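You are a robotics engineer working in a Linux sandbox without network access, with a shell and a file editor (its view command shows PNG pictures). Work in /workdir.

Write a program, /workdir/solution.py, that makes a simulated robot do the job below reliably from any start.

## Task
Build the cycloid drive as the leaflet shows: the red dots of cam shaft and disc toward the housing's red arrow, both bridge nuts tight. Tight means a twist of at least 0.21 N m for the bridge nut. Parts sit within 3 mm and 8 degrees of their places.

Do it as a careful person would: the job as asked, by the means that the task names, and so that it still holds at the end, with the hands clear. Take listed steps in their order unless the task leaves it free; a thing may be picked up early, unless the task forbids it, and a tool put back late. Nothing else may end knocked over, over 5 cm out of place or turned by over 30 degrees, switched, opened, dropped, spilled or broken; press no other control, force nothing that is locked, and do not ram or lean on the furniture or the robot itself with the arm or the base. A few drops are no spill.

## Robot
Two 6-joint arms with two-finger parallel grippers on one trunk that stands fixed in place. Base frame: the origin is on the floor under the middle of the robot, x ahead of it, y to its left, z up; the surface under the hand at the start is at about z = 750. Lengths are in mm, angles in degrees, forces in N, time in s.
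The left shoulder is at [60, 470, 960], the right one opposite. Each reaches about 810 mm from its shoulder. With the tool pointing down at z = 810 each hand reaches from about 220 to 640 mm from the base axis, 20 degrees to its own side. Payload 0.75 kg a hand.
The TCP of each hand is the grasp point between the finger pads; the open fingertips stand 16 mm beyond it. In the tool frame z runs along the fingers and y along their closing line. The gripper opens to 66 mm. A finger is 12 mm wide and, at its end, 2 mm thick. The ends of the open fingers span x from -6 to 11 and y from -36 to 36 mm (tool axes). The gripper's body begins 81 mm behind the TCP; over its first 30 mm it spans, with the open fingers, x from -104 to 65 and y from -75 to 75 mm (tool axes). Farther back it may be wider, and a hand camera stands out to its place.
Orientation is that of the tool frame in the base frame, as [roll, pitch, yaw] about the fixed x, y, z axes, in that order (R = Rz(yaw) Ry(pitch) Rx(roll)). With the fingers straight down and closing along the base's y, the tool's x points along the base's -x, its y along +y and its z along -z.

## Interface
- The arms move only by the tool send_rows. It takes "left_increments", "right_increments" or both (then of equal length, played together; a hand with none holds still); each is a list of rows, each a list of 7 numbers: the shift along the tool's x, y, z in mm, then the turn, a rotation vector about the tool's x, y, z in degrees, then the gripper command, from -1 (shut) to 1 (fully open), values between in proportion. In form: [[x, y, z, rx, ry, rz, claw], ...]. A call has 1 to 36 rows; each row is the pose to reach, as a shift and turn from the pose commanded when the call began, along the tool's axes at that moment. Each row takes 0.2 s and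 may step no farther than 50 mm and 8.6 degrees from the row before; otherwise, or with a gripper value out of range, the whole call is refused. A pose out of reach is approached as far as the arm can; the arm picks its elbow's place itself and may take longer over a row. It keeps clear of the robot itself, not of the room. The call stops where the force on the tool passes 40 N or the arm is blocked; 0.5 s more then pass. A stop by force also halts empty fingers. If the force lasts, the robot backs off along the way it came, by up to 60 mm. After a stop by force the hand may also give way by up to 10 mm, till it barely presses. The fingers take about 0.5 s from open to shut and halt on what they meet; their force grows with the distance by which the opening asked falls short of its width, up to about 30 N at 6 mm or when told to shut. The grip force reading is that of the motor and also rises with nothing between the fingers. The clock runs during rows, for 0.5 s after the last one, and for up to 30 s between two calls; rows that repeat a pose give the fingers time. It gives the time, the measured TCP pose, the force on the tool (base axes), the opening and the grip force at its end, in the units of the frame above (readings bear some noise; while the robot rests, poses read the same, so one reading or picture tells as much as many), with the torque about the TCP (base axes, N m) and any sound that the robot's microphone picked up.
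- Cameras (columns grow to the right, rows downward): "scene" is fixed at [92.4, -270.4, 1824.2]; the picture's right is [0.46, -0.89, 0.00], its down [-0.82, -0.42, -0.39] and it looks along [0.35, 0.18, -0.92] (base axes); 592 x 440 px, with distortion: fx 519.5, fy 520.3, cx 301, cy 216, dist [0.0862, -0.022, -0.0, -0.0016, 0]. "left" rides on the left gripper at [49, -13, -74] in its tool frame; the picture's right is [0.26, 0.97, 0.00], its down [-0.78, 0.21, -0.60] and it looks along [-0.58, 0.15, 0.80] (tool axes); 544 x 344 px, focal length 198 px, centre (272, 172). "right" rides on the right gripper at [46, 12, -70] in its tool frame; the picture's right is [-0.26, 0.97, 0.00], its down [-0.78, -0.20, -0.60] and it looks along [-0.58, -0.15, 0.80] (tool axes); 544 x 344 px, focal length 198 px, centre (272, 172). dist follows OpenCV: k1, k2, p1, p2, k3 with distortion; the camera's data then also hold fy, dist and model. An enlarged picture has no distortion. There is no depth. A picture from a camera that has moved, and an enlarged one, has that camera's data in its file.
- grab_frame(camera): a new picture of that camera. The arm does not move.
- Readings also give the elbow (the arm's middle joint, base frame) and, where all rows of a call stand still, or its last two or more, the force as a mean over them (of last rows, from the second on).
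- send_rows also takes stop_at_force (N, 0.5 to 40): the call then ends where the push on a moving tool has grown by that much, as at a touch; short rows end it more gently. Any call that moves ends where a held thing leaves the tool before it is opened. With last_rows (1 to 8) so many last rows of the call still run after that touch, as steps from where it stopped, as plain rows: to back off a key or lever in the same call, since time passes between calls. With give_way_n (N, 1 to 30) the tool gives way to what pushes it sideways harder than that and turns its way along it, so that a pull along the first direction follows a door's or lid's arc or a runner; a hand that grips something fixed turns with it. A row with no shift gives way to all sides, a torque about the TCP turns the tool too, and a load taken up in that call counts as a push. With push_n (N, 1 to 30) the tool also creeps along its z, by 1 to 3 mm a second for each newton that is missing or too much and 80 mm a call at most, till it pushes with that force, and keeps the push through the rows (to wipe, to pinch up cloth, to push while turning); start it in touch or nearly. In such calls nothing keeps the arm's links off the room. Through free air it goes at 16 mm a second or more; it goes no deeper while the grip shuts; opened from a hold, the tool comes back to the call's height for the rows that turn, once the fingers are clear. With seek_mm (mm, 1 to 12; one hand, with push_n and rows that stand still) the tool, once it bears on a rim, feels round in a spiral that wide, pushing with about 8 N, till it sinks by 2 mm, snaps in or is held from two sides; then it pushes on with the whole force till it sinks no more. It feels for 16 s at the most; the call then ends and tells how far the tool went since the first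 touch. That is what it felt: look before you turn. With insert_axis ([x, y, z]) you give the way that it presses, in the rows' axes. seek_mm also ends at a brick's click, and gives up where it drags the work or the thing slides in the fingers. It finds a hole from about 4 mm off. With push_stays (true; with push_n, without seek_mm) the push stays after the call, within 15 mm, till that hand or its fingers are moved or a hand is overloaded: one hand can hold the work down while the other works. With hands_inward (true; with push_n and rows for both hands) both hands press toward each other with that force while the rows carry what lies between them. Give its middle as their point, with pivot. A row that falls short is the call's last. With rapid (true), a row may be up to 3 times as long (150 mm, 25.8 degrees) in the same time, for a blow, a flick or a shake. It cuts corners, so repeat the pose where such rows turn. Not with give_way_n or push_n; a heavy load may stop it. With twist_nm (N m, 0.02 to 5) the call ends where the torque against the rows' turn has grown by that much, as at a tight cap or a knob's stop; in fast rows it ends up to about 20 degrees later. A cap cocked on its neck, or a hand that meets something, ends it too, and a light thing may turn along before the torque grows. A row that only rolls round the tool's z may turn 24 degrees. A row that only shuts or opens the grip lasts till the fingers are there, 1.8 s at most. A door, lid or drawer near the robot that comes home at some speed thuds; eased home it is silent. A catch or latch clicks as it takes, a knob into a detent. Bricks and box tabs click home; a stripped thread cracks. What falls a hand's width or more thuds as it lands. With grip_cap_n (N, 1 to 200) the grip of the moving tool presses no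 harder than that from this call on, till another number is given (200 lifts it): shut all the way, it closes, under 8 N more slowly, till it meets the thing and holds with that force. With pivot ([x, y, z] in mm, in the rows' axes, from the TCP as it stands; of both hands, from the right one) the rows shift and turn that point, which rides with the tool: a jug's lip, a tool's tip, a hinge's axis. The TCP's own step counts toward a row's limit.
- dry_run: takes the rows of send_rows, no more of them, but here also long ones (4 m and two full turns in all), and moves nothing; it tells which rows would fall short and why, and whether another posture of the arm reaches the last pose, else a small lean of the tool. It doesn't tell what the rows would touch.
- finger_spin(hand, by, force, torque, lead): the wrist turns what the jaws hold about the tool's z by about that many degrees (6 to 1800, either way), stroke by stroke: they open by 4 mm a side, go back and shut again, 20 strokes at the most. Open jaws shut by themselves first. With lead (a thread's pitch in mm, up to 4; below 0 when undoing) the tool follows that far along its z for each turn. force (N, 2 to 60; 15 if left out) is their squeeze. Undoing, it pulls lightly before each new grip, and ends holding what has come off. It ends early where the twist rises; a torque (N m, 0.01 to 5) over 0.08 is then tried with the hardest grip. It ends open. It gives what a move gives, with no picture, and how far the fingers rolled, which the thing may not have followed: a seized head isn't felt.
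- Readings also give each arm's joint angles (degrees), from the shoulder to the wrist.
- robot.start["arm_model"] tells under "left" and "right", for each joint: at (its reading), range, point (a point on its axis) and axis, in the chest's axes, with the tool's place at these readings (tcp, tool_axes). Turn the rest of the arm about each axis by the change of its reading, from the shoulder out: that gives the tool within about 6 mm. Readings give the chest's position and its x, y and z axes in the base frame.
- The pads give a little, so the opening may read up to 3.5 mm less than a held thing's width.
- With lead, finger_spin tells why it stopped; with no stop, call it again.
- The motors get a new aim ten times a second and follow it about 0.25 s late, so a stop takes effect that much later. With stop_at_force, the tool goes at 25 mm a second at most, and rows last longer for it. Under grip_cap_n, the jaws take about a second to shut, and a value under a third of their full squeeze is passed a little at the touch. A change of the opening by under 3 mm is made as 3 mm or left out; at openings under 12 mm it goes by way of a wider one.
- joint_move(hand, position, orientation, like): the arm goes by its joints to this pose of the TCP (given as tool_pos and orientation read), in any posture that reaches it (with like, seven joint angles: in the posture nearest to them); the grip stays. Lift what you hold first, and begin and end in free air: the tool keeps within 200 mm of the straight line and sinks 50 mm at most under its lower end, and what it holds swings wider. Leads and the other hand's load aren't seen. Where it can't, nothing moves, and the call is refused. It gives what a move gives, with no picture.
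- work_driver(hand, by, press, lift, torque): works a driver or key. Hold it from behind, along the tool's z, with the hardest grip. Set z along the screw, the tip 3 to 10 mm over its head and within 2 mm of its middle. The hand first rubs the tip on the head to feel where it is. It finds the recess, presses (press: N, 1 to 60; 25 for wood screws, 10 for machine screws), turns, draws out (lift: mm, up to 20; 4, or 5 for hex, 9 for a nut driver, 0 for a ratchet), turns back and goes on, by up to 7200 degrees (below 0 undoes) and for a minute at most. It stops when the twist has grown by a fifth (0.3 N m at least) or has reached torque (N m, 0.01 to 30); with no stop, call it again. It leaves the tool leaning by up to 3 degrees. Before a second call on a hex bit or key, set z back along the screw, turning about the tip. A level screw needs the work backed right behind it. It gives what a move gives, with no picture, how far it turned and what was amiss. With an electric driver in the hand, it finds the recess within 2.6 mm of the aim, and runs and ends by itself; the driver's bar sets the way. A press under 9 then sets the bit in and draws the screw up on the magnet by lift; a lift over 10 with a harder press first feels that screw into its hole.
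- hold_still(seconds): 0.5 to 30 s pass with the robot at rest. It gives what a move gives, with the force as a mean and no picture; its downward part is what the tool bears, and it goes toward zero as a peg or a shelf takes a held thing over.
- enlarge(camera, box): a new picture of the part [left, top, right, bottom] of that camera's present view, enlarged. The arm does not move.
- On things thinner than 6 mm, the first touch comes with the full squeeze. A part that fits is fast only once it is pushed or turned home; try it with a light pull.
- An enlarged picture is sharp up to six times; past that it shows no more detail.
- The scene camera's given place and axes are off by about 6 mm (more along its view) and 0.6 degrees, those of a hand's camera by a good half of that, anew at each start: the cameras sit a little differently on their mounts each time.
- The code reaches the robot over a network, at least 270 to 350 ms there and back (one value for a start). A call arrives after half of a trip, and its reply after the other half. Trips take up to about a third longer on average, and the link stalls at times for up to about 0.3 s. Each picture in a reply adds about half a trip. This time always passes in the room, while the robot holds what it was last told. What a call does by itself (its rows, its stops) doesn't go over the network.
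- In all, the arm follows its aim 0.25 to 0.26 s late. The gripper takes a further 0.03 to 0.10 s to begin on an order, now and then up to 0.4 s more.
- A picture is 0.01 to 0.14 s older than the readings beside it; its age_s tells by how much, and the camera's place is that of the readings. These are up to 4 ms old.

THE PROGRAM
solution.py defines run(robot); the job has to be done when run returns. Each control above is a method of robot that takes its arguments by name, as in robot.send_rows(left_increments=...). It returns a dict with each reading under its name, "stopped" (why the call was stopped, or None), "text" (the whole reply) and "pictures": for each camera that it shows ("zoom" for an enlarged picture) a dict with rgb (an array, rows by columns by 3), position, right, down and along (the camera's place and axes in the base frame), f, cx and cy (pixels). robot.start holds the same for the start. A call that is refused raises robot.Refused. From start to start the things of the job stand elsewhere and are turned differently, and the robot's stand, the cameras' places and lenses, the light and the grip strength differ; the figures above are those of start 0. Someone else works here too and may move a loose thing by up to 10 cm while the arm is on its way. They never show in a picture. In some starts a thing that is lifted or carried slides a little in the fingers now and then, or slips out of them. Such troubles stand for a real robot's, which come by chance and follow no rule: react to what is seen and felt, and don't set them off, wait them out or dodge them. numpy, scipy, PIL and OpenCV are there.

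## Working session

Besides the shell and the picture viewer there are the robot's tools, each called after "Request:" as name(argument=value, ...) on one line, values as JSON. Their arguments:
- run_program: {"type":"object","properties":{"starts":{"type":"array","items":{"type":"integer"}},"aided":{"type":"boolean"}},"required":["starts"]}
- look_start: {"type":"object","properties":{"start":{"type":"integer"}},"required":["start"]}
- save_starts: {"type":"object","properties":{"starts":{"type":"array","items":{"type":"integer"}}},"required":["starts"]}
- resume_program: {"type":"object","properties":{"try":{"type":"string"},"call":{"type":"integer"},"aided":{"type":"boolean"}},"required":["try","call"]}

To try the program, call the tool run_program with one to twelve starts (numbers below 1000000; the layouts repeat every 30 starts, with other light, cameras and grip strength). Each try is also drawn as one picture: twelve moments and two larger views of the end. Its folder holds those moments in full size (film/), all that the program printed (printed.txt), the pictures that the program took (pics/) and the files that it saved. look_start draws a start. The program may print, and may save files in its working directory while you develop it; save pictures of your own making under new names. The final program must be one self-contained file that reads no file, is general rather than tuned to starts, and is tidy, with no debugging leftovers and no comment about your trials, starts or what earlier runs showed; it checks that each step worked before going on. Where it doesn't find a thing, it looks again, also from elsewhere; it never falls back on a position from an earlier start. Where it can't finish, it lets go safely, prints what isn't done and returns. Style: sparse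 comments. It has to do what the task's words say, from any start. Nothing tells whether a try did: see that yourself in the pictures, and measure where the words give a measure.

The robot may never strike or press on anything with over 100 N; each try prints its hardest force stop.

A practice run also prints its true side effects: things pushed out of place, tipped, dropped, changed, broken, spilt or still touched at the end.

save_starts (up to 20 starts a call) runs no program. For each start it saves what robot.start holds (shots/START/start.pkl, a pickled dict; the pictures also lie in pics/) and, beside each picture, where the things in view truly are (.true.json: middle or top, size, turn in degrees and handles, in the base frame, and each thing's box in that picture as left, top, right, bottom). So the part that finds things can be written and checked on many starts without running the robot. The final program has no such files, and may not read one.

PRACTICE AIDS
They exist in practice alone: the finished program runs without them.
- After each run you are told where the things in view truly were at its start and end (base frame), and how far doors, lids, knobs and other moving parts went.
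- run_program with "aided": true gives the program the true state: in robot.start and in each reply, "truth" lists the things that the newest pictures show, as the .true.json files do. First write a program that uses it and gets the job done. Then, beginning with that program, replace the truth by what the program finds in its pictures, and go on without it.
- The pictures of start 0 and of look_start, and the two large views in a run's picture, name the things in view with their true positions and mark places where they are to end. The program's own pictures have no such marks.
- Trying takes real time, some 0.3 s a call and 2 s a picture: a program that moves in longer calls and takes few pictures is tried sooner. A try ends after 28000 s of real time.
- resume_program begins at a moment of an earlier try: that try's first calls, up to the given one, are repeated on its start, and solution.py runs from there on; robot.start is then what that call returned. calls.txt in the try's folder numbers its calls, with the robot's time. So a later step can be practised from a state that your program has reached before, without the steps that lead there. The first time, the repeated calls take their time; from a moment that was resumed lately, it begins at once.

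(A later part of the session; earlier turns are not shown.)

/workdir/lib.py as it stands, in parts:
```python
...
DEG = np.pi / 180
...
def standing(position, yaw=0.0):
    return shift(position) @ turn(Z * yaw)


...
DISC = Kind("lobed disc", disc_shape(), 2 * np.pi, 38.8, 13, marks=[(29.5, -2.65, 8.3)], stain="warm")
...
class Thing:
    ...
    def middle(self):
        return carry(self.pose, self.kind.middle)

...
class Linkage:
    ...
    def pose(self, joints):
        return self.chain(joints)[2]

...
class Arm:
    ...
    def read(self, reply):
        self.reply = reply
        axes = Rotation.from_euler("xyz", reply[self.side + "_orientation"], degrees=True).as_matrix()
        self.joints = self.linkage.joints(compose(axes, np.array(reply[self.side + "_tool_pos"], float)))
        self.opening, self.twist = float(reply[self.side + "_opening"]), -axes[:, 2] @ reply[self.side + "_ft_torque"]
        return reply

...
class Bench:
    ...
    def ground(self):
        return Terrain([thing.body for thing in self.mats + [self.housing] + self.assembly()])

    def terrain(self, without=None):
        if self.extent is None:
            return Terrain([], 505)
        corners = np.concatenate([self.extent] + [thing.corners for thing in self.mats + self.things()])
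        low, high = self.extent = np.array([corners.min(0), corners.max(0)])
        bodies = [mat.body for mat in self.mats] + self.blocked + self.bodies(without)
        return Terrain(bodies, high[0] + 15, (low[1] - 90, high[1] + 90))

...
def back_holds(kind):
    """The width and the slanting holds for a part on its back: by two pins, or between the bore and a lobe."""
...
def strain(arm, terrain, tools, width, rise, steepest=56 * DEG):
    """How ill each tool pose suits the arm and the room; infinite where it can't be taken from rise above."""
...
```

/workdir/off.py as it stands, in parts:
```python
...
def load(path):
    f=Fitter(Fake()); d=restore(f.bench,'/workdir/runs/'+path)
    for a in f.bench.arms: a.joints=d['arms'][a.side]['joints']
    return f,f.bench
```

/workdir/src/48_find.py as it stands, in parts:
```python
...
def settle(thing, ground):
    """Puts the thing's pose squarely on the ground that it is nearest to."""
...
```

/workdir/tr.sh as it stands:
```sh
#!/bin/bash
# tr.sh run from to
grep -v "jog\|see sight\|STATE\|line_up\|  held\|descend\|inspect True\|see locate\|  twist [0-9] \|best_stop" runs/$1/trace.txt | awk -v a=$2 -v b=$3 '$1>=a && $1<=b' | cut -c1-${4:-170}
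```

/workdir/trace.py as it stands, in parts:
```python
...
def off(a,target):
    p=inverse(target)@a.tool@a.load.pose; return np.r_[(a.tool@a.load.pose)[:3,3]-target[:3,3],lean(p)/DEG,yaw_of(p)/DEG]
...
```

```bash
cd /workdir && ./tr.sh 043_start85 0 2000 220
```

```text
  1053 #522   study lobed disc k0 n2 sc 0.96 [ 412.75 -162.59  759.97] lean 179.8 d [  0.25   0.56  11.97 178.32  23.     0.05]
  1053 #522   any_grip 5.0 right width 29.0 at [27. -4.  2.] hand tilt 45
  1060 #525   see grip lobed disc k2 sc 0.96 sh 0.65 d [ 1.16  0.8   1.06 -0.4   0.2  -0.16]
  1068 #529   grip right lobed disc [ 413. -163.  760.] lean 180 tilt 135 [ 0.62 -0.   -0.85  0.1   0.22 -0.26] F[-2. -1.  4.] op27.0
  1084 #537   set_down [ 413.9  -161.79  771.06] 180 0
  1097 #541   study lobed disc k4 n2 sc 0.95 [ 413.39 -164.4   760.22] lean 179.6 d [  -2.53   -2.98    0.22    0.33   -0.56 -176.02]
  1097 #541   any_grip 4.8 right width 29.0 at [ 4. 27.  2.] hand tilt 45
  1106 #544   see grip lobed disc k6 sc 0.97 sh 0.61 d [ 2.55  1.15  1.36 -0.35 -0.67  0.03]
  1120 #552   grip right lobed disc [ 413. -164.  760.] lean 180 tilt 135 [-0.95 -0.81 -2.01 -0.59  1.32 -0.52] F[-3. -2.  6.] op26.4
  1125 #554   inspect False [-9.41 27.13 20.83] [-0.7  -0.02  0.71]
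  1125 #554   set_down [ 415.95 -163.25  771.36] 179 0
  1151 #563   set_down [ 415.95 -163.25  771.36] 179 0
  1163 #567   study lobed disc k9 n2 sc 0.96 [ 415.64 -164.44  760.35] lean 179.6 d [-1.65 -1.97  0.35 -0.37 -0.23  1.37]
  1163 #567   any_grip 4.9 right width 29.0 at [ 4. 27.  2.] hand tilt 45
  1173 #570   see grip lobed disc k11 sc 0.97 sh 0.65 d [ 0.47  0.64  1.08 -0.37  0.29 -0.06]
  1181 #574   grip right lobed disc [ 416. -164.  760.] lean 180 tilt 135 [ 0.58 -0.32 -1.63  0.35  0.11 -0.17] F[-2. -4.  4.] op26.4
  1197 #582   set_down [ 416.11 -163.8   771.08] 180 0
  1210 #586   study lobed disc k13 n2 sc 0.96 [ 417.31 -164.65  760.47] lean 179.6 d [-1.49 -2.35  0.47 -0.36 -0.23  0.28]
  1210 #586   any_grip 4.9 right width 29.0 at [ 4. 27.  2.] hand tilt 45
  1220 #589   see grip lobed disc k15 sc 0.96 sh 0.63 d [ 0.51  0.73  0.87 -0.37  0.2  -0.05]
  1227 #593   grip right lobed disc [ 417. -165.  760.] lean 180 tilt 135 [-0.37 -0.88 -1.2  -0.52  0.25 -0.26] F[-1. -0.  4.] op27.0
  1243 #601   set_down [ 417.82 -163.93  770.87] 180 0
  1255 #605   study lobed disc k17 n2 sc 0.96 [ 417.83 -166.3   760.25] lean 179.6 d [ -1.82  -3.13   0.25  -0.1   -0.45 -88.21]
  1255 #605   any_grip 4.9 right width 29.0 at [27. -4.  2.] hand tilt 45
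  1265 #608   see grip lobed disc k19 sc 0.96 sh 0.63 d [ 0.84  0.72  0.99 -0.34  0.13 -0.08]
  1274 #613   grip right lobed disc [ 418. -166.  760.] lean 180 tilt 135 [-0.43 -0.4   0.2  -0.06  0.33 -0.5 ] F[-2. -3.  4.] op28.5
  1279 #615   inspect False [-9.97 26.74 20.21] [-0.73 -0.05  0.68]
  1279 #615   set_down [ 418.68 -165.57  770.99] 180 0
  1296 #623   set_down [ 418.68 -165.57  770.99] 180 0
  1308 #627   study lobed disc k22 n2 sc 0.95 [ 417.96 -166.76  760.39] lean 179.6 d [-1.96 -2.55  0.39 -0.39 -0.2   2.8 ]
  1308 #627   any_grip 5.0 right width 29.0 at [27. -4.  2.] hand tilt 45
  1318 #630   see grip lobed disc k24 sc 0.96 sh 0.63 d [ 0.57  0.73  1.08 -0.41  0.19 -0.08]
  1326 #634   grip right lobed disc [ 418. -167.  760.] lean 180 tilt 135 [-0.16 -0.43 -1.29 -0.58  0.42 -0.18] F[-1. -5.  4.] op27.0
  1338 #639 STOPPED send_rows stopped in row 5 (right hand): the held thing left the tool; the commanded pose is now the measured one
  1341 #641   set_down raised Stopped('stopped in row 5 (right hand): the held thing left the tool; the commanded pose is now the measured one')
  1375 #663   sweep 11 views
  1375 #663   collect cpu 23 ['lobed disc'] [(420, -146, 768, 0, 0.63)]
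  1375 #663   collect cpu 23 ['lobed disc'] [(420, -146, 768, 0, 0.63)]
  1375 #663   search_near lobed disc [ 419.09 -164.8   790.96]
  1384 #667   study lobed disc k26 n2 sc 0.95 [ 420.85 -145.9   760.03] lean 179.8 d [   0.4    -0.18   12.03   -7.91 -179.82    0.3 ]
  1384 #667   any_grip inf left width 38.8 at [ 0.  0. 14.] hand tilt 180
  1384 #667   install raised Unfinished('no grip suits the lobed disc')
  1384 #667 Traceback (most recent call last):
```

View /workdir/runs/043_start85/film.png

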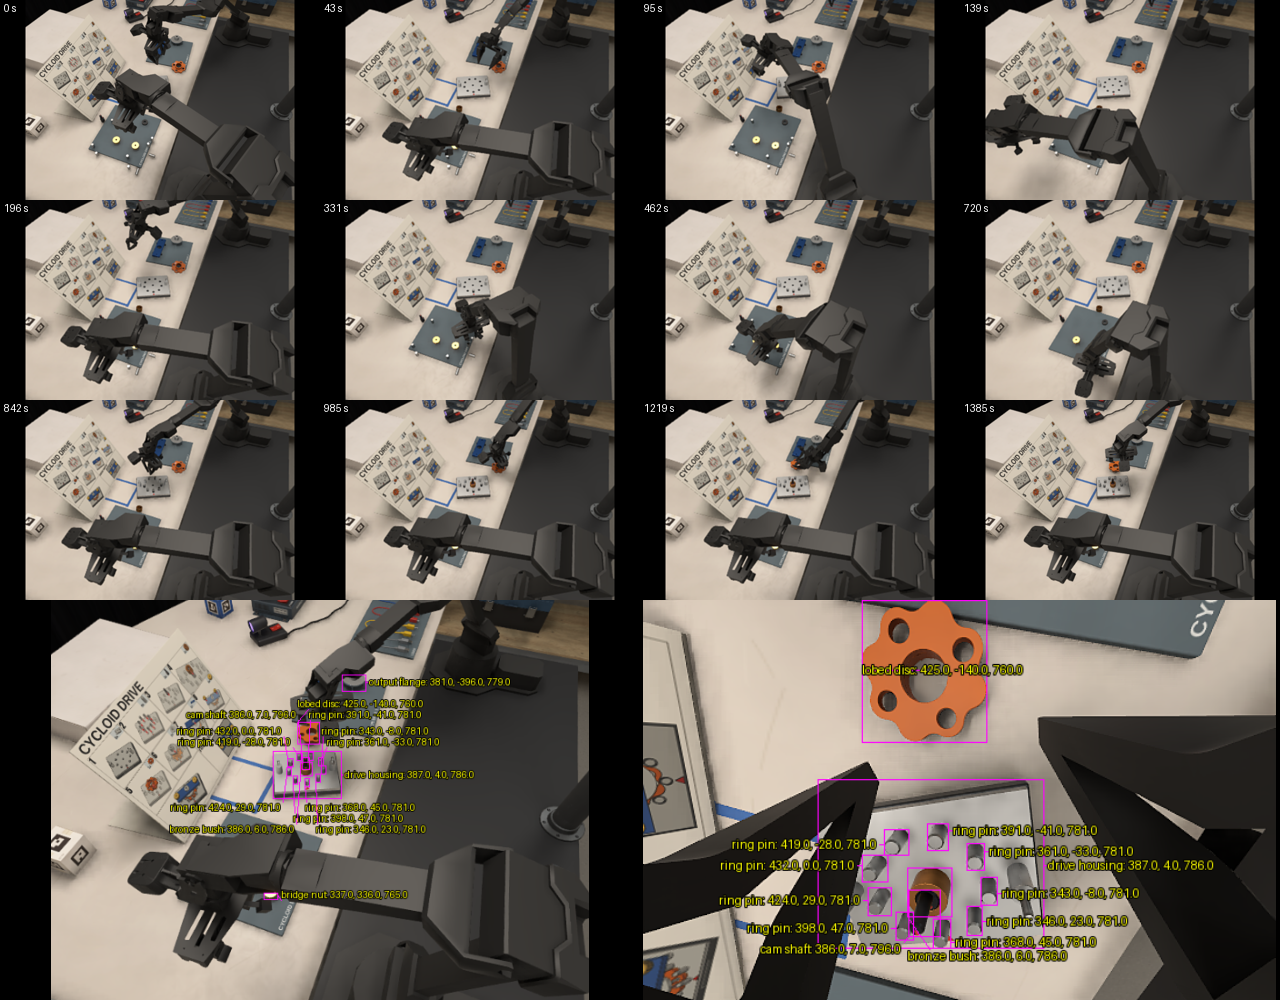

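```bash
cd /workdir && cat src/20_parts.py src/50_room.py; cat g12.py off.py
```

```text
# ---------------------------------------------------------------- parts

TABLE = 750.0
MAT_SIDE, MAT_HEIGHT, RAILS = 240.0, 8.0, 7.0
PLATE = 25.8
RING = polar(45.0, np.arange(9) * 40 * DEG)
DRIVE_PINS = polar(29.1, (22.5 + 90 * np.arange(4)) * DEG)
POSTS = np.array([(0, 68.0, 0), (0, -68.0, 0)])
ECCENTRIC = 3.0
CAM_FOOT, CAM_TOP, SHAFT_TOP = 7.8, 27.6, 55.7
BRIDGE_LEVEL, NUT_LEVEL, STUD = 26.3, 36.3, 45.35


class Kind:
    """What all parts of one sort share.

    period: the turn about z after which it looks the same, 0 for any.
    width, level: the width between the fingers, and the height at which their tips hold it.
    slant: a tilt of the hand that is still fine for fitting it.
    marks: points that are red.
    detail: the most pixels to a mm at which its outline is smooth.
    least: the score from which close looks count as having seen it.
    """

    def __init__(self, name, shape, period=0.0, width=0.0, level=0.0, slant=10 * DEG, marks=(), stain=None,
                 rolls=False, reversible=False, detail=30.0, least=0.6):
        self.name, self.shape, self.period = name, shape, period
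        self.width, self.level, self.slant = width, level, slant
        self.marks = np.array(marks, float).reshape(-1, 3)
        self.stain, self.detail, self.least = stain, detail, least
        self.rolls, self.reversible = rolls, reversible
        self.corners = np.concatenate([solid.corners for solid in shape.solids])
        self.height = self.corners[:, 2].max()
        self.radius = np.linalg.norm(self.corners[:, :2], axis=1).max()
        self.middle = Z * self.height / 2
        self.span = 2 * np.linalg.norm(self.corners - self.middle, axis=1).max()
        self.flip = shift(2 * self.middle) @ turn(X * np.pi)

    def resting(self, axes):
        """The pose with these axes in which it rests over the origin."""
        pose = axes @ shift(-self.middle)
        return shift(-Z * carry(pose, self.corners)[:, 2].min()) @ pose


def housing_shape():
    shape = Shape(2.0).slab(64, 82, 12, PLATE)
    shape.solids.append(block((-66, -85, 0), (66, 85, 12)))
    shape.circle(5.17, PLATE)
    for hole in RING:
        shape.circle(6.17, PLATE, hole)
    for post in POSTS:
        shape.rod(7.5, PLATE, PLATE + BRIDGE_LEVEL, post, rims=(False, True))
        shape.rod(3.0, PLATE + BRIDGE_LEVEL, PLATE + STUD, post, chamfers=(0, 1.05), rims=(False, True))
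    return shape.polygon(np.array([(53.55, 0, 0), (63, 6, 0), (63, -6, 0)]) + Z * (PLATE + 0.25))


def shaft_shape():
    shape = Shape(1.2).rod(5, 0, CAM_FOOT, chamfers=(1.2, 0), rims=(True, False))
    shape.rod(9, CAM_FOOT, CAM_TOP, (ECCENTRIC, 0), chamfers=(0, 1.15)).circle(2.3, CAM_TOP + 0.1, (7.95, 0))
    shape.rod(5, CAM_TOP, SHAFT_TOP, chamfers=(0, 1.2), rims=(False, True))
    bar = Shape(0.6).polygon(np.array([(0, 1, 0), (3.7, 1, 0), (3.7, -1, 0), (0, -1, 0)]) + Z * (SHAFT_TOP + 0.1))
    return shape.edge(bar.points, bar.tangents)


def disc_shape():
    t = np.arange(150) * 2 * np.pi / 150
    tangent = unit(polar(45, t + np.pi / 2) - polar(9 * ECCENTRIC, 9 * t + np.pi / 2))
    profile = polar(45, t) - polar(ECCENTRIC, 9 * t) - 6.65 * np.cross(tangent, Z)
    shape = Shape(2.0).edge(profile + Z * 8.1, tangent).rod(19.4, 8.1, 20, rims=(False, True))
    shape.solids.append(Solid([p + Z * z for p in profile[::3] for z in (0, 8.1)]))
    for hole in DRIVE_PINS:
        shape.circle(6.65, 8.1, hole).circle(6.65, 0, hole)
    shape.edge(profile, tangent).circle(15.4, 0)
    return shape.circle(15.4, 20).circle(3.35, 8.2, (29.5, -2.65)).circle(5.25, 8.2, (29.5, -2.65))


def flange_shape():
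    shape = Shape(2.0).rod(36, 17.3, 22.3).rod(14, 22.3, 42.5, rims=(False, True))
    shape.solids += flange_pins().solids
    return shape.circle(5.43, 42.5).circle(5.43, 17.3)


def flange_pins():
    shape = Shape(0.7)
    for pin in DRIVE_PINS:
        shape.rod(3.0, 0, 17.3, pin, chamfers=(0.8, 0), rims=(False, False))
    return shape


def bridge_shape():
    shape = Shape(2.0).slab(22.6, 80, 0, 10).circle(14.7, 10)
    for post in POSTS:
        shape.circle(3.6, 10, post)
    return shape


def nut_shape():
    return Shape(1.5).rod(15.05, 4.7, 15).rod(7.5, 0, 4.7).circle(3.05, 15).circle(3.05, 0)


def mat_shape():
    return Shape(6.0).slab(MAT_SIDE / 2, MAT_SIDE / 2, 0, MAT_HEIGHT)


HOUSING = Kind("housing", housing_shape(), 2 * np.pi, marks=[(60, 0, PLATE + 0.3)])
MAT = Kind("mat", mat_shape(), np.pi / 2)
STAND = Kind("stand", Shape(1.5).rod(15, 0, 6).circle(6, 6), stain="dark")
PIN = Kind("ring pin", Shape(1.2).rod(6, 0, 26, chamfers=(1.2, 1.2)), 0, 12, 15, 24 * DEG,
           rolls=True, reversible=True, least=0.5)
SHAFT = Kind("cam shaft", shaft_shape(), 2 * np.pi, 10, 41, 20 * DEG,
             [(7.95, 0, CAM_TOP + 0.2), (2, 0, SHAFT_TOP + 0.2)], "dark", rolls=True, least=0.42)
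BUSH = Kind("bush", Shape(1.5).rod(15, 0, 19.2).circle(9.45, 19.2).circle(9.45, 0), 0, 30, 9, 14 * DEG,
            stain="warm", rolls=True, reversible=True)
DISC = Kind("lobed disc", disc_shape(), 2 * np.pi, 38.8, 13, marks=[(29.5, -2.65, 8.3)], stain="warm")
FLANGE = Kind("output flange", flange_shape(), np.pi / 2, 28, 29)
BRIDGE = Kind("bridge plate", bridge_shape(), np.pi, 45.2, 3, stain="blue")
SHAFT_END = Kind("shaft end", Shape(0.6).circle(5.43, 0).rod(5, 0, 2.7, chamfers=(0, 1.2), rims=(False, True)))
NUT = Kind("bridge nut", nut_shape(), 0, 30.5, 7, 4 * DEG, stain="warm", rolls=True, detail=1.6)


class Thing:
    """A part, with its pose and the covariance of a nudge from that pose.

    A held one has its pose in the tool's frame, a width between the fingers, and an origin that it was taken from.
    """

    def __init__(self, kind, pose, place=3.0, angle=3 * DEG):
        self.kind, self.shape, self.pose = kind, kind.shape, pose
        self.width, self.origin = kind.width, None
        self.doubt(place, angle)

    def doubt(self, place, angle):
        self.spread = np.diag(np.r_[np.ones(3) * place, np.ones(3) * angle] ** 2)

    def turn_by(self, vector):
        self.pose = shift(self.middle) @ turn(vector) @ shift(-self.middle) @ self.pose

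    def learn(self, firmness, pull):
        self.spread = np.linalg.inv(np.linalg.inv(self.spread) + firmness)
        self.pose = nudge(self.pose, self.spread @ pull)

    @property
    def middle(self):
        return carry(self.pose, self.kind.middle)

    @property
    def corners(self):
        return carry(self.pose, self.kind.corners)

    @property
    def body(self):
        return self.shape, self.pose


# ---------------------------------------------------------------- the hand

TIP = 16.0
PAD_X = 3.3
PAD = np.array([PAD_X, 0, TIP - 2])
FINGER_SECTIONS = [(TIP, -1.7, 8.3, 0.0, 1.7), (-15, -12.3, 14.8, 3.15, 14.9), (-33, -18, 27, 5, 24),
                   (-50, -18, 30, 5, 26), (-81, -18, 20, 5, 26)]


def finger_corners(section, side, opening):
    z, back, front, inner, outer = section
    return np.array([(x, side * (opening / 2 + y), z)
                     for x, y in ((back, inner), (front, inner), (front, outer), (back, outer))])


def finger_solids(opening):
    shape = Shape()
    for side in (1, -1):
        rings = [finger_corners(section, side, opening) for section in FINGER_SECTIONS]
        shape.solids += [Solid(np.concatenate(part)) for part in (rings[:2], rings[1:3], rings[2:])]
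    return shape


def finger_edges(opening):
    shape = Shape(1.0)
    for side in (1, -1):
        tip, root = (finger_corners(section, side, opening) for section in FINGER_SECTIONS[:2])
        shape.line(tip[0], tip[1]).line(tip[0], root[0]).line(tip[2], root[2])
    return shape


def finger_points(opening):
    points = []
    for side in (1, -1):
        rings = np.array([finger_corners(section, side, opening) for section in FINGER_SECTIONS])
        rings = np.concatenate([rings, (rings + np.roll(rings, 1, 1)) / 2], 1)
        for low, high, count in zip(rings, rings[1:], (6, 2, 2, 2)):
            points += [low + (high - low) * k / count for k in range(count)]
    return np.concatenate(points)


def lattice(xs, ys, zs):
    return np.array(list(itertools.product(xs, ys, zs)), float)


BODY_POINTS = np.concatenate([
    lattice((-25, 0, 25), np.linspace(-75, 75, 7), (-81, -110)),
    lattice((40, 68), (-28, 0, 28), (-68, -95)),
    lattice((-104, -80, -55), (-32, 0, 32), (-85,)),
    lattice((-120,), (-32, 0, 32), (-105, -130, -155)),
    lattice((-35, 0, 35), (-35, 0, 35), (-140, -170, -200, -230)),
])


# ---------------------------------------------------------------- room to move

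CLUTTER = TABLE + 68


def own_frame():
    """The plate that the arms stand on, and their feet."""
    shape = Shape()
    shape.solids = [block((0, -700, TABLE), (178, 700, 833))]
    for y in (470, -470):
        shape.rod(120, TABLE, 843, (60, y)).rod(98, TABLE, 900, (60, y))
    return shape, np.eye(4)


OWN_FRAME = own_frame()


class Terrain:
    """The height of everything on the table, to tell where a hand may go."""

    ORIGIN, SIZE = np.array([60.0, -760.0]), (760, 1520)
    LEAFLET_LEAN, LEAFLET_HEIGHT = 0.45, 270.0

    def __init__(self, bodies, leaflet=np.inf, sides=(-np.inf, np.inf)):
        x, y = (np.arange(count) + first for count, first in zip(self.SIZE, self.ORIGIN))
        self.heights = np.full(self.SIZE, TABLE, np.float32)
        self.heights[:, (y < sides[0]) | (y > sides[1])] = CLUTTER
        wall = TABLE + np.clip((x - leaflet) / self.LEAFLET_LEAN, 0, self.LEAFLET_HEIGHT)
        np.maximum(self.heights, wall[:, None], out=self.heights)
        for shape, pose in [OWN_FRAME] + bodies:
            for solid in shape.solids:
                self.paint(solid, pose)
        self.widened = {0: self.heights}

    def paint(self, solid, pose):
        corners = carry(pose, solid.corners)[:, :2] - self.ORIGIN
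        low = np.clip(np.floor(corners.min(0)), 0, self.SIZE).astype(int)
        high = np.clip(np.ceil(corners.max(0)) + 1, 0, self.SIZE).astype(int)
        x, y = np.ogrid[low[0]:high[0], low[1]:high[1]]
        planes = solid.planes @ inverse(pose)
        steep = np.where(np.abs(planes[:, 2]) < 1e-4, 1e-4, planes[:, 2])
        z = -((x[..., None] + self.ORIGIN[0]) * planes[:, 0] + (y[..., None] + self.ORIGIN[1]) * planes[:, 1]
              + planes[:, 3] - 0.3) / steep
        top, bottom = z[..., steep > 0].min(-1), z[..., steep < 0].max(-1)
        window = self.heights[low[0]:high[0], low[1]:high[1]]
        window[:] = np.where(top >= bottom, np.maximum(window, top - 0.3), window)

    def height(self, points, margin=0):
        """The greatest height within margin of each point."""
        if margin not in self.widened:
            kernel = cv2.getStructuringElement(cv2.MORPH_ELLIPSE if margin < 8 else cv2.MORPH_RECT,
                                               (2 * margin + 1,) * 2)
            self.widened[margin] = cv2.dilate(self.heights, kernel)
        cells = np.clip(np.rint(points[..., :2] - self.ORIGIN).astype(int), 0, np.array(self.SIZE) - 1)
        return self.widened[margin][cells[..., 0], cells[..., 1]]

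    def headroom(self, poses, points, margin, floor=TABLE):
        """For each pose, how far the lowest of these points stays above what is beneath it."""
        placed = np.swapaxes(poses[..., :3, :3] @ points.T, -1, -2) + poses[..., None, :3, 3]
        return (placed[..., 2] - np.maximum(self.height(placed, margin), floor)).min(-1)


def hull_points(arm):
    points = [finger_points(max(arm.opening, (arm.claw + 1) * FULL_OPENING / 2))[::2], BODY_POINTS]
    if arm.load:
        corners = arm.load.corners
        points += [corners[::len(corners) // 80 + 1], carry(arm.load.pose, arm.load.shape.points[::4])]
    return np.concatenate(points)


def raised(arm, pose, rise):
    """The joints for the pose that much higher, drawn in where it would be out of reach."""
    pose = shift(Z * rise) @ pose
    inward = unit((arm.linkage.shoulder - pose[:3, 3]) * [1, 1, 0])
    for pull in range(0, 100, 2):
        joints = arm.joints_for(shift(inward * pull) @ pose)
        if joints[2] >= LOWEST[2] - 5 * DEG and joints[1] <= HIGHEST[1] + DEG:
            break
    return np.clip(joints, LOWEST - 5 * DEG, HIGHEST + 3 * DEG)


def travel(arm, terrain, goal):
    """Goes straight up, across above anything that may stand on the table, and down to the goal's joints."""
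    points, ends = hull_points(arm), (arm.tool, arm.pose_at(goal))
    lows = np.array([carry(pose, points)[:, 2].min() for pose in ends])
    options = []
    for level in CLUTTER + np.array([25, 40, 55, 75, 100, 130, 165, 200]):
        rises = np.maximum(level - lows, 0)
        first, last = (raised(arm, pose, rise) for pose, rise in zip(ends, rises))
        poses = arm.pose_at(first + np.linspace(0, 1, 40)[:, None] * (last - first))
        options.append((min(terrain.headroom(poses, points, 15, CLUTTER).min(), 18), -level, *rises))
        if options[-1][0] == 18:
            break
    up, down = max(options)[2:]
    legs = [(raised(arm, ends[0], rise), pace) for rise, pace in ((15, 8), (45, 20), (up, 35)) if 1 < rise <= up]
    legs += [(raised(arm, ends[1], rise), pace) for rise, pace in ((down, 45), (30, 30)) if 1 < rise <= down]
    arm.go(*zip(*legs, (goal, 20 if down > 1 else 45)))


def viewpoint(arm, terrain, point, distance, way):
    """Joints from which the camera sees the point from about that far, and about along way."""
    swing = heading(point - arm.linkage.shoulder)
    yaw, tilt, reach = (v.ravel() for v in np.meshgrid(
        swing + np.arange(-165, 166, 15) * DEG, np.arange(-30, 51, 10) * DEG, (1, 1.2, 1.5, 2)))
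    lens = arm.mount[:3, 3]
    ray = unit(np.array([30 if way[2] < -0.55 else -70, 0, TIP]) - lens)
    axes = pointing_down(yaw, tilt)
    poses = compose(axes, point - axes @ lens - (axes @ ray) * (distance * reach)[:, None])
    joints = arm.joints_for(poses)
    cost = (np.arccos(np.clip(axes @ ray @ way, -1, 1)) / (10 * DEG) + 4 * (reach - 1)
            + np.abs(joints - arm.joints).max(1) / (90 * DEG) + np.abs(joints[:, 3]) / (60 * DEG))
    cost += 1e3 * (arm.leeway(joints) < 0) + 1e3 * (terrain.headroom(poses, hull_points(arm), 15, CLUTTER) < 18)
    return joints[cost.argmin()] if cost.min() < 1e3 else None


def slanted(bearing, angle):
    """The way of a look toward bearing, by angle off straight down."""
    return polar(np.sin(angle), bearing, -np.cos(angle))


def box_around(point, reach, low=0.0, high=0.0):
    return point + lattice((-reach, reach), (-reach, reach), (low, high))
exec(open('/workdir/off.py').read())
for kind in (DISC,FLANGE):
    w,G=back_holds(kind); print(kind.name,w,G.shape)
    for g in G[[0,len(G)//2-1,-1]]:
        P=carry(g,finger_points(w)); print(' tilt',tilt_of(g)/DEG,'tip',carry(g,[[3.3,w/2,16],[3.3,-w/2,16]]).round(1).tolist(),'r',np.linalg.norm(carry(g,[[3.3,w/2,12],[3.3,-w/2,12]])[:,:2],axis=1),'ang',[round(heading(p)/DEG) for p in carry(g,[[3.3,w/2,12 if kind is FLANGE else 4],[3.3,-w/2,12 if kind is FLANGE else 4]])],'maxz',P[:,2].max().round(1))
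f,b=load('042_start85/state_f515.pkl')
t=[t for t in b.loose if t.kind is DISC][0]; t.pose=standing([413,-162,750],0.3)@DISC.flip
seats=[Seat(ECCENTRIC*X,0,(19.2,))]
g=Plan(b,t,seats,True).any_grip(t); print(g.cost,g.arm.side,tilt_of(g.pose@g.hold)/DEG)
for side in (0,1):
  for k in (0,-1):
    a=b.arms[side]; w,G=back_holds(DISC); a.load=Thing(DISC,inverse(G[k if k else 0])); a.load.width=w
    if k: a.load.pose=inverse(G[8])
    b2=[x for x in b.loose if x is not t]; b.loose=b2; t0=time.time()
    p=best_tumble(b.terrain(),a,b.free_spots(t)); print(a.side,p[:3,3],lean(p)/DEG,tilt_of(p@inverse(a.load.pose))/DEG,time.time()-t0)
"""offline: restore a state with a fake robot"""
import os,sys
os.makedirs('/tmp/off',exist_ok=True); os.chdir('/tmp/off')
exec(open('/workdir/lib.py').read()); exec(open('/workdir/trace.py').read())
class Fake:
    class Refused(Exception): pass
    def __init__(s): s.start=pickle.load(open('/workdir/shots/0/start.pkl','rb'))
    def hold_still(s,**k): return s.start
def load(path):
    f=Fitter(Fake()); d=restore(f.bench,'/workdir/runs/'+path)
    for a in f.bench.arms: a.joints=d['arms'][a.side]['joints']
    return f,f.bench
```

```bash
cd /workdir && cat > g13.py <<'EOF'
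exec(open('/workdir/off.py').read())
f,b=load('042_start85/state_f515.pkl')
t=[t for t in b.loose if t.kind is DISC][0]
w,G=back_holds(DISC)
rng=np.random.default_rng(0)
for x in range(260,520,40):
    row=[]
    for y in range(-300,301,40):
        t.pose=standing([x,y,750],rng.uniform(0,6.3))@DISC.flip
        settle(t,b.ground()); ter=b.terrain(t)
        c=min(strain(a,ter,t.pose@G,w,20).min() for a in b.arms)
        row.append(f'{c:5.1f}')
    print(x,*row)
t.pose=standing([421,-146,750],0.3)@DISC.flip
for yaw in np.arange(0,45,8)*DEG:
    t.pose=standing([421,-146,750],yaw)@DISC.flip; ter=b.terrain(t)
    print([strain(a,ter,t.pose@G,w,20).min().round(1) for a in b.arms])
print(b.extent,[(x.kind.name,x.middle.round()) for x in b.loose])
EOF
python3 g13.py; cat src/48_find.py | sed -n 1,266p
```

```text
260   3.8   3.8   3.8   3.9   4.1   4.2   4.4   4.8   4.5   5.0   5.1   4.3   3.9   3.8   3.8   4.0
300   3.9   3.8   3.8   4.2   4.5   4.7   4.5   inf   inf   4.4   4.3   4.3   4.1   4.0   3.8   3.9
340   4.0   4.0   3.9   4.3   4.3   4.3   inf   inf   inf   4.5   4.4   4.3   4.3   5.6   3.8   3.9
380   4.0   4.0   4.2   4.6   5.0   inf   inf   inf   inf   inf   4.6   4.4   4.5   4.4   4.3   3.9
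420   4.6   7.5   8.0   4.9   4.7   5.1   inf   inf   inf   inf   4.6   4.7   4.6   4.5   4.3   4.2
460   inf   inf   inf   6.1   4.9   5.1   inf   inf   inf   4.9   4.8   4.8   4.6   4.5   4.4   4.3
500   4.6   4.7   4.8   5.0   5.1   5.1   9.0   inf   4.9   5.9   4.8   4.7   4.6   7.5   4.5   4.4
[np.float64(inf), np.float64(4.7)]
[np.float64(inf), np.float64(4.8)]
[np.float64(inf), np.float64(4.8)]
[np.float64(inf), np.float64(4.9)]
[np.float64(inf), np.float64(5.0)]
[np.float64(inf), np.float64(4.6)]
[[ 218.67 -433.51  750.  ]
 [ 543.11  435.73  823.7 ]] [('bridge plate', array([ 452., -299.,  770.])), ('output flange', array([ 372., -398.,  779.])), ('bridge nut', array([340., 331., 766.])), ('bridge nut', array([427., 333., 766.])), ('stand', array([348., 209., 761.])), ('lobed disc', array([ 421., -146.,  760.]))]


# ---------------------------------------------------------------- finding things

WORKSPACE = np.array([(190.0, -620.0), (650.0, 520.0)])
ON_SIDE = turn(-Y * np.pi / 2)  # mark up, as the cam shaft rolls to rest


def ground_points(low, high, step):
    return lattice(np.arange(low[0], high[0], step), np.arange(low[1], high[1], step), (TABLE,))


def search_mats(views):
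    """The two dark squares on the light table, from all views laid together."""
    step, low = 3.0, WORKSPACE[0] - 60
    points = ground_points(low, WORKSPACE[1] + 60, step) + Z * MAT_HEIGHT
    total, count = np.zeros(len(points)), np.zeros(len(points))
    for view in views:
        seen = view.shows(points, [OWN_FRAME])
        total[seen] += np.log(sample(view.rgb, view.project(points[seen])).mean(1) + 10)
        count[seen] += 1
    size = (len(np.unique(points[:, 0])), -1)
    light = np.where(count > 0, total / np.maximum(count, 1), np.nan).reshape(size).astype(np.float32)
    along = np.linspace(-0.45, 0.45, 16) * MAT_SIDE
    best, yaws = np.zeros(light.shape), np.zeros(light.shape)
    margin = int(MAT_SIDE / step)
    padded = np.pad(light, margin, constant_values=np.nan)

    def moved(offset):
        i, j = np.rint(offset[:2] / step).astype(int) + margin
        return padded[i:i + light.shape[0], j:j + light.shape[1]]

    for yaw in np.arange(0, 90, 3) * DEG:
        score = 0
        for out, across in (polar(1, yaw + np.array([k, k + 1]) * np.pi / 2) for k in range(4)):
            for place in out * MAT_SIDE / 2 + along[:, None] * across:
                score += np.nan_to_num(np.clip(moved(place + 7 * out) - moved(place - 7 * out), -0.3, 0.3))
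        yaws[score > best] = yaw
        best = np.maximum(best, score)
    mats, best = [], best.ravel() / (0.3 * 4 * len(along))
    while len(mats) < 2 and best.max() > 0.4:
        at = points[best.argmax()] * [1, 1, 0] + Z * TABLE
        mats.append(Thing(MAT, standing(at, yaws.ravel()[best.argmax()])))
        best[np.linalg.norm(points - at, axis=1) < MAT_SIDE] = 0
    return mats


def sharpen(thing, view, others=(), reach=5.0, slack=(0.2, 0.1 * DEG), turns=((0, 0, 0),), least=0.4):
    """Corrects the thing's pose by one more view, and gives the fit."""
    slack, middle = np.repeat(slack, 3), thing.middle
    view = view.coarse(middle, thing.kind.detail)
    step = max(0.8, reach / 12, 1.0 / view.scale(middle))
    starts = [shift(middle) @ turn(vector) @ shift(-middle) @ thing.pose for vector in turns]
    found = match(view, thing.shape, starts, grid(reach, step, view.pose[:3, :2].T), step, others, keep=2)
    room = np.linalg.inv(thing.spread + np.diag(slack ** 2))
    spans = np.array([1.6, 0.9, 0.5, 0.3]) * max(1.0, step / 1.2) ** np.array([1, 1, 0.5, 0])
    fits = [Fit(view, thing.shape, pose, thing.pose, room, others, spans) for _, pose in found or [(0, thing.pose)]]
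    if found and thing.kind in (PIN, SHAFT) and view.scale(middle) > 4:
        starts = [shift(unit(middle - view.eye) * depth) @ found[0][1] for depth in range(-4, 5, 2)]
        found = match(view, thing.shape, starts, grid(2.4, 0.4, view.pose[:3, :2].T), 0.45, others, keep=2)
        fits += [Fit(view, thing.shape, pose, thing.pose, room, others, (0.7, 0.5, 0.3)) for _, pose in found]
    fit = max(fits, key=lambda item: item.score)
    if fit.score > least:
        firmness, pull = fit.softened(slack)
        thing.learn(firmness, firmness @ gap(thing.pose, fit.pose) + pull)
    return fit


def fit_held(load, view, others=()):
    """The fit of a part between the fingers, where it may have slid, and swung about their closing line."""
    kind, pad = load.kind, np.array([PAD_X, 0, TIP - 4])
    view = view.coarse(load.middle, kind.detail)
    small, found = view.coarse(load.middle, 4.0), []
    offsets = lattice(np.arange(-16, 17) / 2, (-0.4, 0, 0.4), np.arange(-24, 29) / 2)
    for pitch in np.sinh(np.arange(-14, 15) / 4) * 3 * DEG:
        pose = shift(pad) @ turn(Y * pitch) @ shift(-pad) @ load.pose
        points, normals, _ = small.contour(kind.shape, pose, others)
        if len(points) >= 12:
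            thin = slice(None, None, len(points) // 120 + 1)
            oddness = np.log1p(((offsets / [1, 0.4, 0.8]) ** 2).sum(1) + (pitch / (1.5 * DEG)) ** 2)
            scores = small.scan(points[thin], normals[thin], offsets) - 0.025 * oddness
            found.append((scores.max(), shift(offsets[scores.argmax()]) @ pose))
    firmness = loose(np.array([0.4, 0.3, 0.3]), np.array([1, 1, 2]) * DEG)
    spans = (np.clip(kind.span / 36, 0.8, 1.6), 0.8, 0.5, 0.3)
    fits = [(score, Fit(view, kind.shape, pose, pose, firmness, others, spans))
            for score, pose in sorted(found, key=lambda item: -item[0])[:3]]
    return max(fits, key=lambda item: item[0] + item[1].score, default=(0, None))[1]


@functools.lru_cache(maxsize=None)
def rests(kind, step, askew):
    """The ways in which such a part may rest, with its middle over the origin; askew, propped up on something."""
    def yaws(arc, radius):
        count = int(arc * radius / (2.5 * step)) + 1
        return [turn(Z * arc * k / count) for k in range(count)]

    poses = yaws(kind.period / (4 if askew and kind is DISC else 1), {SHAFT: ECCENTRIC, FLANGE: 0}.get(kind, kind.radius))
    if askew and kind is BRIDGE:
        poses = [pose @ turn(way * tilt * DEG) for pose in poses for tilt in ((X * 12), (Y * 25)) for way in (1, -1)]
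    elif askew or kind is BUSH:
        tilts = {DISC: (20, 38, 160, 180), FLANGE: (20, 54, 137, 180), BUSH: (0, 24), NUT: (24,)}.get(kind, ())
        poses = [turn(axis) @ pose for pose in poses for tilt in tilts
                 for axis in polar(tilt * DEG, np.arange(8 if tilt % 180 else 1) * np.pi / 4)]
    if kind.rolls:
        poses += [yaw @ turn(Y * pitch * DEG) @ ON_SIDE for pitch in ((-40, -18, 18, 40) if askew else (0,))
                  for yaw in yaws(np.pi * (2 - kind.reversible), kind.span / 2.5)]
    return np.array([kind.resting(pose) for pose in poses])


def streaks(eye):
    """Lines along the side of a pin that faces the eye, where its gloss draws stripes."""
    points = np.concatenate([polar(PIN.radius, heading(eye) + side * DEG, np.linspace(3, PIN.height - 3, 7))
                             for side in (-36, -12, 12, 36)])
    return points, np.tile(Z, (len(points), 1))


@functools.lru_cache(maxsize=2000)
def rough_outline(kind, way, glossy):
    eye = 250 * unit(np.array(way))
    points, tangents = kind.shape.outline(eye)
    thin = slice(None, None, len(points) // 60 + 1)
    lines = [(points[thin], tangents[thin])] + [streaks(eye)] * glossy
    return tuple(np.concatenate(column) for column in zip(*lines))


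def glance(kind, pose, view, step, offsets):
    """How well a view agrees with such a part in this pose, for each shift of it."""
    small = view.coarse(pose[:3, 3], 1.8 / step)
    way = tuple(np.rint(6 * unit((view.eye - pose[:3, 3]) @ pose[:3, :3])))
    return small.scan(*small.place(rough_outline(kind, way, kind is PIN and lies(pose)), pose), offsets)


def rating(kind, fit):
    """The fit's score; for a lying pin, its stripes count as well."""
    if kind is not PIN or not lies(fit.pose):
        return fit.score
    small = fit.view.coarse(fit.pose[:3, 3], 2.0)
    gloss = small.scan(*small.place(streaks(carry(inverse(fit.pose), small.eye)), fit.pose), np.zeros((1, 3)))[0]
    return fit.score + 0.4 * (min(gloss, 0.55) - 0.4)


def candidates(kind, poses, view, ground, step):
    """The likeliest of these poses on these points of the ground, by one view."""
    inner = Z * min(kind.height / 2, 14)
    points = ground[view.shows(ground + inner, border=8)]
    if len(points):
        points = points[view.coarse(points.mean(0), 1.8 / step).likely(kind, points + inner)]
    tiles = (points[:, :2] // max(64, kind.span)) @ [1, 100]
    found = []
    for tile in np.unique(tiles):
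        places = points[tiles == tile]
        centre = places.mean(0)
        scores = np.array([glance(kind, pose, view, step, places - centre) for pose in shift(centre) @ poses])
        best = scores.max(0)
        while best.max() > 0.22:
            k = best.argmax()
            found.append((best[k], shift(places[k]) @ poses[scores[:, k].argmax()]))
            best[np.linalg.norm(places - places[k], axis=1) < min(kind.span / 2, 20)] = 0
    return [pose for _, pose in sorted(found, key=lambda item: -item[0])[:40 if kind.rolls else 6]]


def clash(thing, other):
    """Whether two things would fill the same room."""
    def inside(a, b):
        points = carry(inverse(b.pose) @ a.pose, np.r_[0.6 * a.kind.corners + 0.4 * a.kind.middle, [a.kind.middle]])
        return any(solid.distance(points).min() < -0.5 for solid in b.shape.solids)

    near = norm(thing.middle - other.middle) < (thing.kind.span + other.kind.span) / 2
    propped = lies(thing.pose) and (other.kind is STAND or thing.kind is SHAFT and other.kind is PIN)
    return near and not propped and (inside(thing, other) or other.kind is not HOUSING and inside(other, thing))


def agreement(scores):
    """The views' mean score without the worst; one view alone counts for little."""
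    return np.mean((sorted(scores)[::-1] + [0.28, 0.28])[:max(2, len(scores) - 1)])


def search_parts(kind, count, views, ground, known, others, area, ceiling, askew):
    """Likely parts of a kind, each with a score for how well the views agree on it."""
    step = float(np.clip(kind.span / 28, 1.8, 3.5))
    points = ground_points(*area, step)
    points[:, 2] = ground.height(points)
    points = points[points[:, 2] < ceiling] + Z * RAILS * (kind is BRIDGE)
    guesses = [Thing(kind, pose, 2.5, 8 * DEG) for view in views
               for pose in candidates(kind, rests(kind, step, askew), view, points, step)]
    guesses = [thing for thing in guesses if not any(clash(thing, other) for other in known)]
    corners = np.array([thing.corners[::len(kind.corners) // 10 + 1] for thing in guesses])
    showing = {thing: [] for thing in guesses}
    for view in views if guesses else ():
        for thing, seen in zip(guesses, view.shows(corners.reshape(-1, 3), others).reshape(len(guesses), -1)):
            if seen.mean() > 0.6:
                showing[thing].append((glance(kind, thing.pose, view, step, grid(1.4 * step, step / 2)).max(), view))
    tried, found = [], []
    for thing in sorted(guesses, key=lambda guess: -agreement([score for score, _ in showing[guess]])):
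        if sum(norm(thing.middle - middle) < 7 for middle in tried) > 1 or len(tried) > 10 + 3 * count:
            continue
        if any(clash(thing, other) for other in found if other.score > 0.6):
            continue
        tried.append(thing.middle)
        best = sorted(showing[thing], key=lambda item: -item[0])[:4]
        thing.score = agreement([rating(kind, sharpen(thing, view, others, 4, (1.0, 0.3 * DEG))) for _, view in best])
        found.append(thing)
    return found


def variants(thing):
    """The thing, and copies in the poses that it could be mistaken for."""
    if thing.kind is SHAFT and lies(thing.pose):
        cam, rolls = shift(ECCENTRIC * X), heading(thing.pose[2]) + np.arange(8) * np.pi / 4
        return [Thing(SHAFT, thing.pose @ cam @ turn(Z * roll) @ inverse(cam), 3.0, 8 * DEG) for roll in rolls]
    if thing.kind is NUT:
        return [Thing(NUT, pose, 3.0, 8 * DEG) for pose in (thing.pose, thing.pose @ NUT.flip)]
    axis, turns = thing.pose[:3, 2], [np.zeros(3)]
    if len(thing.kind.marks):
        turns += [axis * k * np.pi / 4 for k in range(1, 8)]
    if thing.kind is BUSH:
        turns += list(polar(14 * DEG, np.arange(6) * np.pi / 3))
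    copies = [Thing(thing.kind, thing.pose, 3.0, 8 * DEG) for _ in turns]
    for other, vector in zip(copies, turns):
        other.turn_by(vector)
    if thing.kind in (DISC, FLANGE):
        over = shift(Z * (8.1 if thing.kind is DISC else 39.6)) @ turn(X * np.pi)
        copies += [Thing(thing.kind, other.pose @ over, 3.0, 8 * DEG) for other in copies]
    return copies


def scrutinise(thing, views, others):
    """Settles the thing's pose by close views, and tells how well they agree with it."""
    rated = []
    for other in variants(thing):
        fits = [sharpen(other, view, others, 7, (0.8, 0.3 * DEG)) for view in views]
        score = np.mean([rating(thing.kind, fit) for fit in fits])
        red = [v for fit in fits for v in fit.view.redness(carry(fit.pose, thing.kind.marks), [(thing.shape, fit.pose)])]
        up = other.pose[2]
        favour = {NUT: up[2] < -0.7, SHAFT: up[0], FLANGE: 2 * (up[2] > 0)}.get(thing.kind, 0)
        rated.append((score + 0.2 * np.mean(red + [0]) + 0.06 * favour, score, other.pose))
    _, score, thing.pose = max(rated, key=lambda item: item[0])
    return score


def align_flange(flange, views, others):
    """Turns the flange's pose to where low views show its pins."""
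    pins, spins, total = flange_pins(), np.arange(0, 90, 0.5) * DEG, 0
    for view in views:
        seen = Thing(FLANGE, flange.pose, 2.0, 0.5 * DEG)
        pose = sharpen(seen, view, others).pose
        small, plate = view.coarse(seen.middle, 2.0), Shape().rod(36, 17.3, 22.3)
        outlines = [small.contour(pins, pose @ turn(Z * spin), others + [(plate, pose)]) for spin in spins]
        total += np.array([len(points) and len(points) * small.scan(points, normals, np.zeros((1, 3)))[0]
                           for points, normals, _ in outlines])
    flange.pose = flange.pose @ turn(Z * spins[np.argmax(total)])
    return total


def settle(thing, ground):
    """Puts the thing's pose squarely on the ground that it is nearest to."""
    kind, axis = thing.kind, thing.pose[:3, 2]
    levels = np.r_[ground.height(thing.corners), ground.height(thing.corners, 3)]
    tip = np.cross(axis, unit(axis * (1 - Z if lies(thing.pose) else Z)))
    if norm(tip) < (12 if np.ptp(levels) < 1 else 4) * DEG:
        thing.turn_by(tip)
    if kind is BRIDGE:
        levels = np.r_[levels, levels + RAILS]
    rises = levels - thing.corners[:, 2].min()
    rise = rises[np.abs(rises).argmin()]
    thing.pose = shift(Z * rise * (-5 < rise < 8)) @ thing.pose
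```

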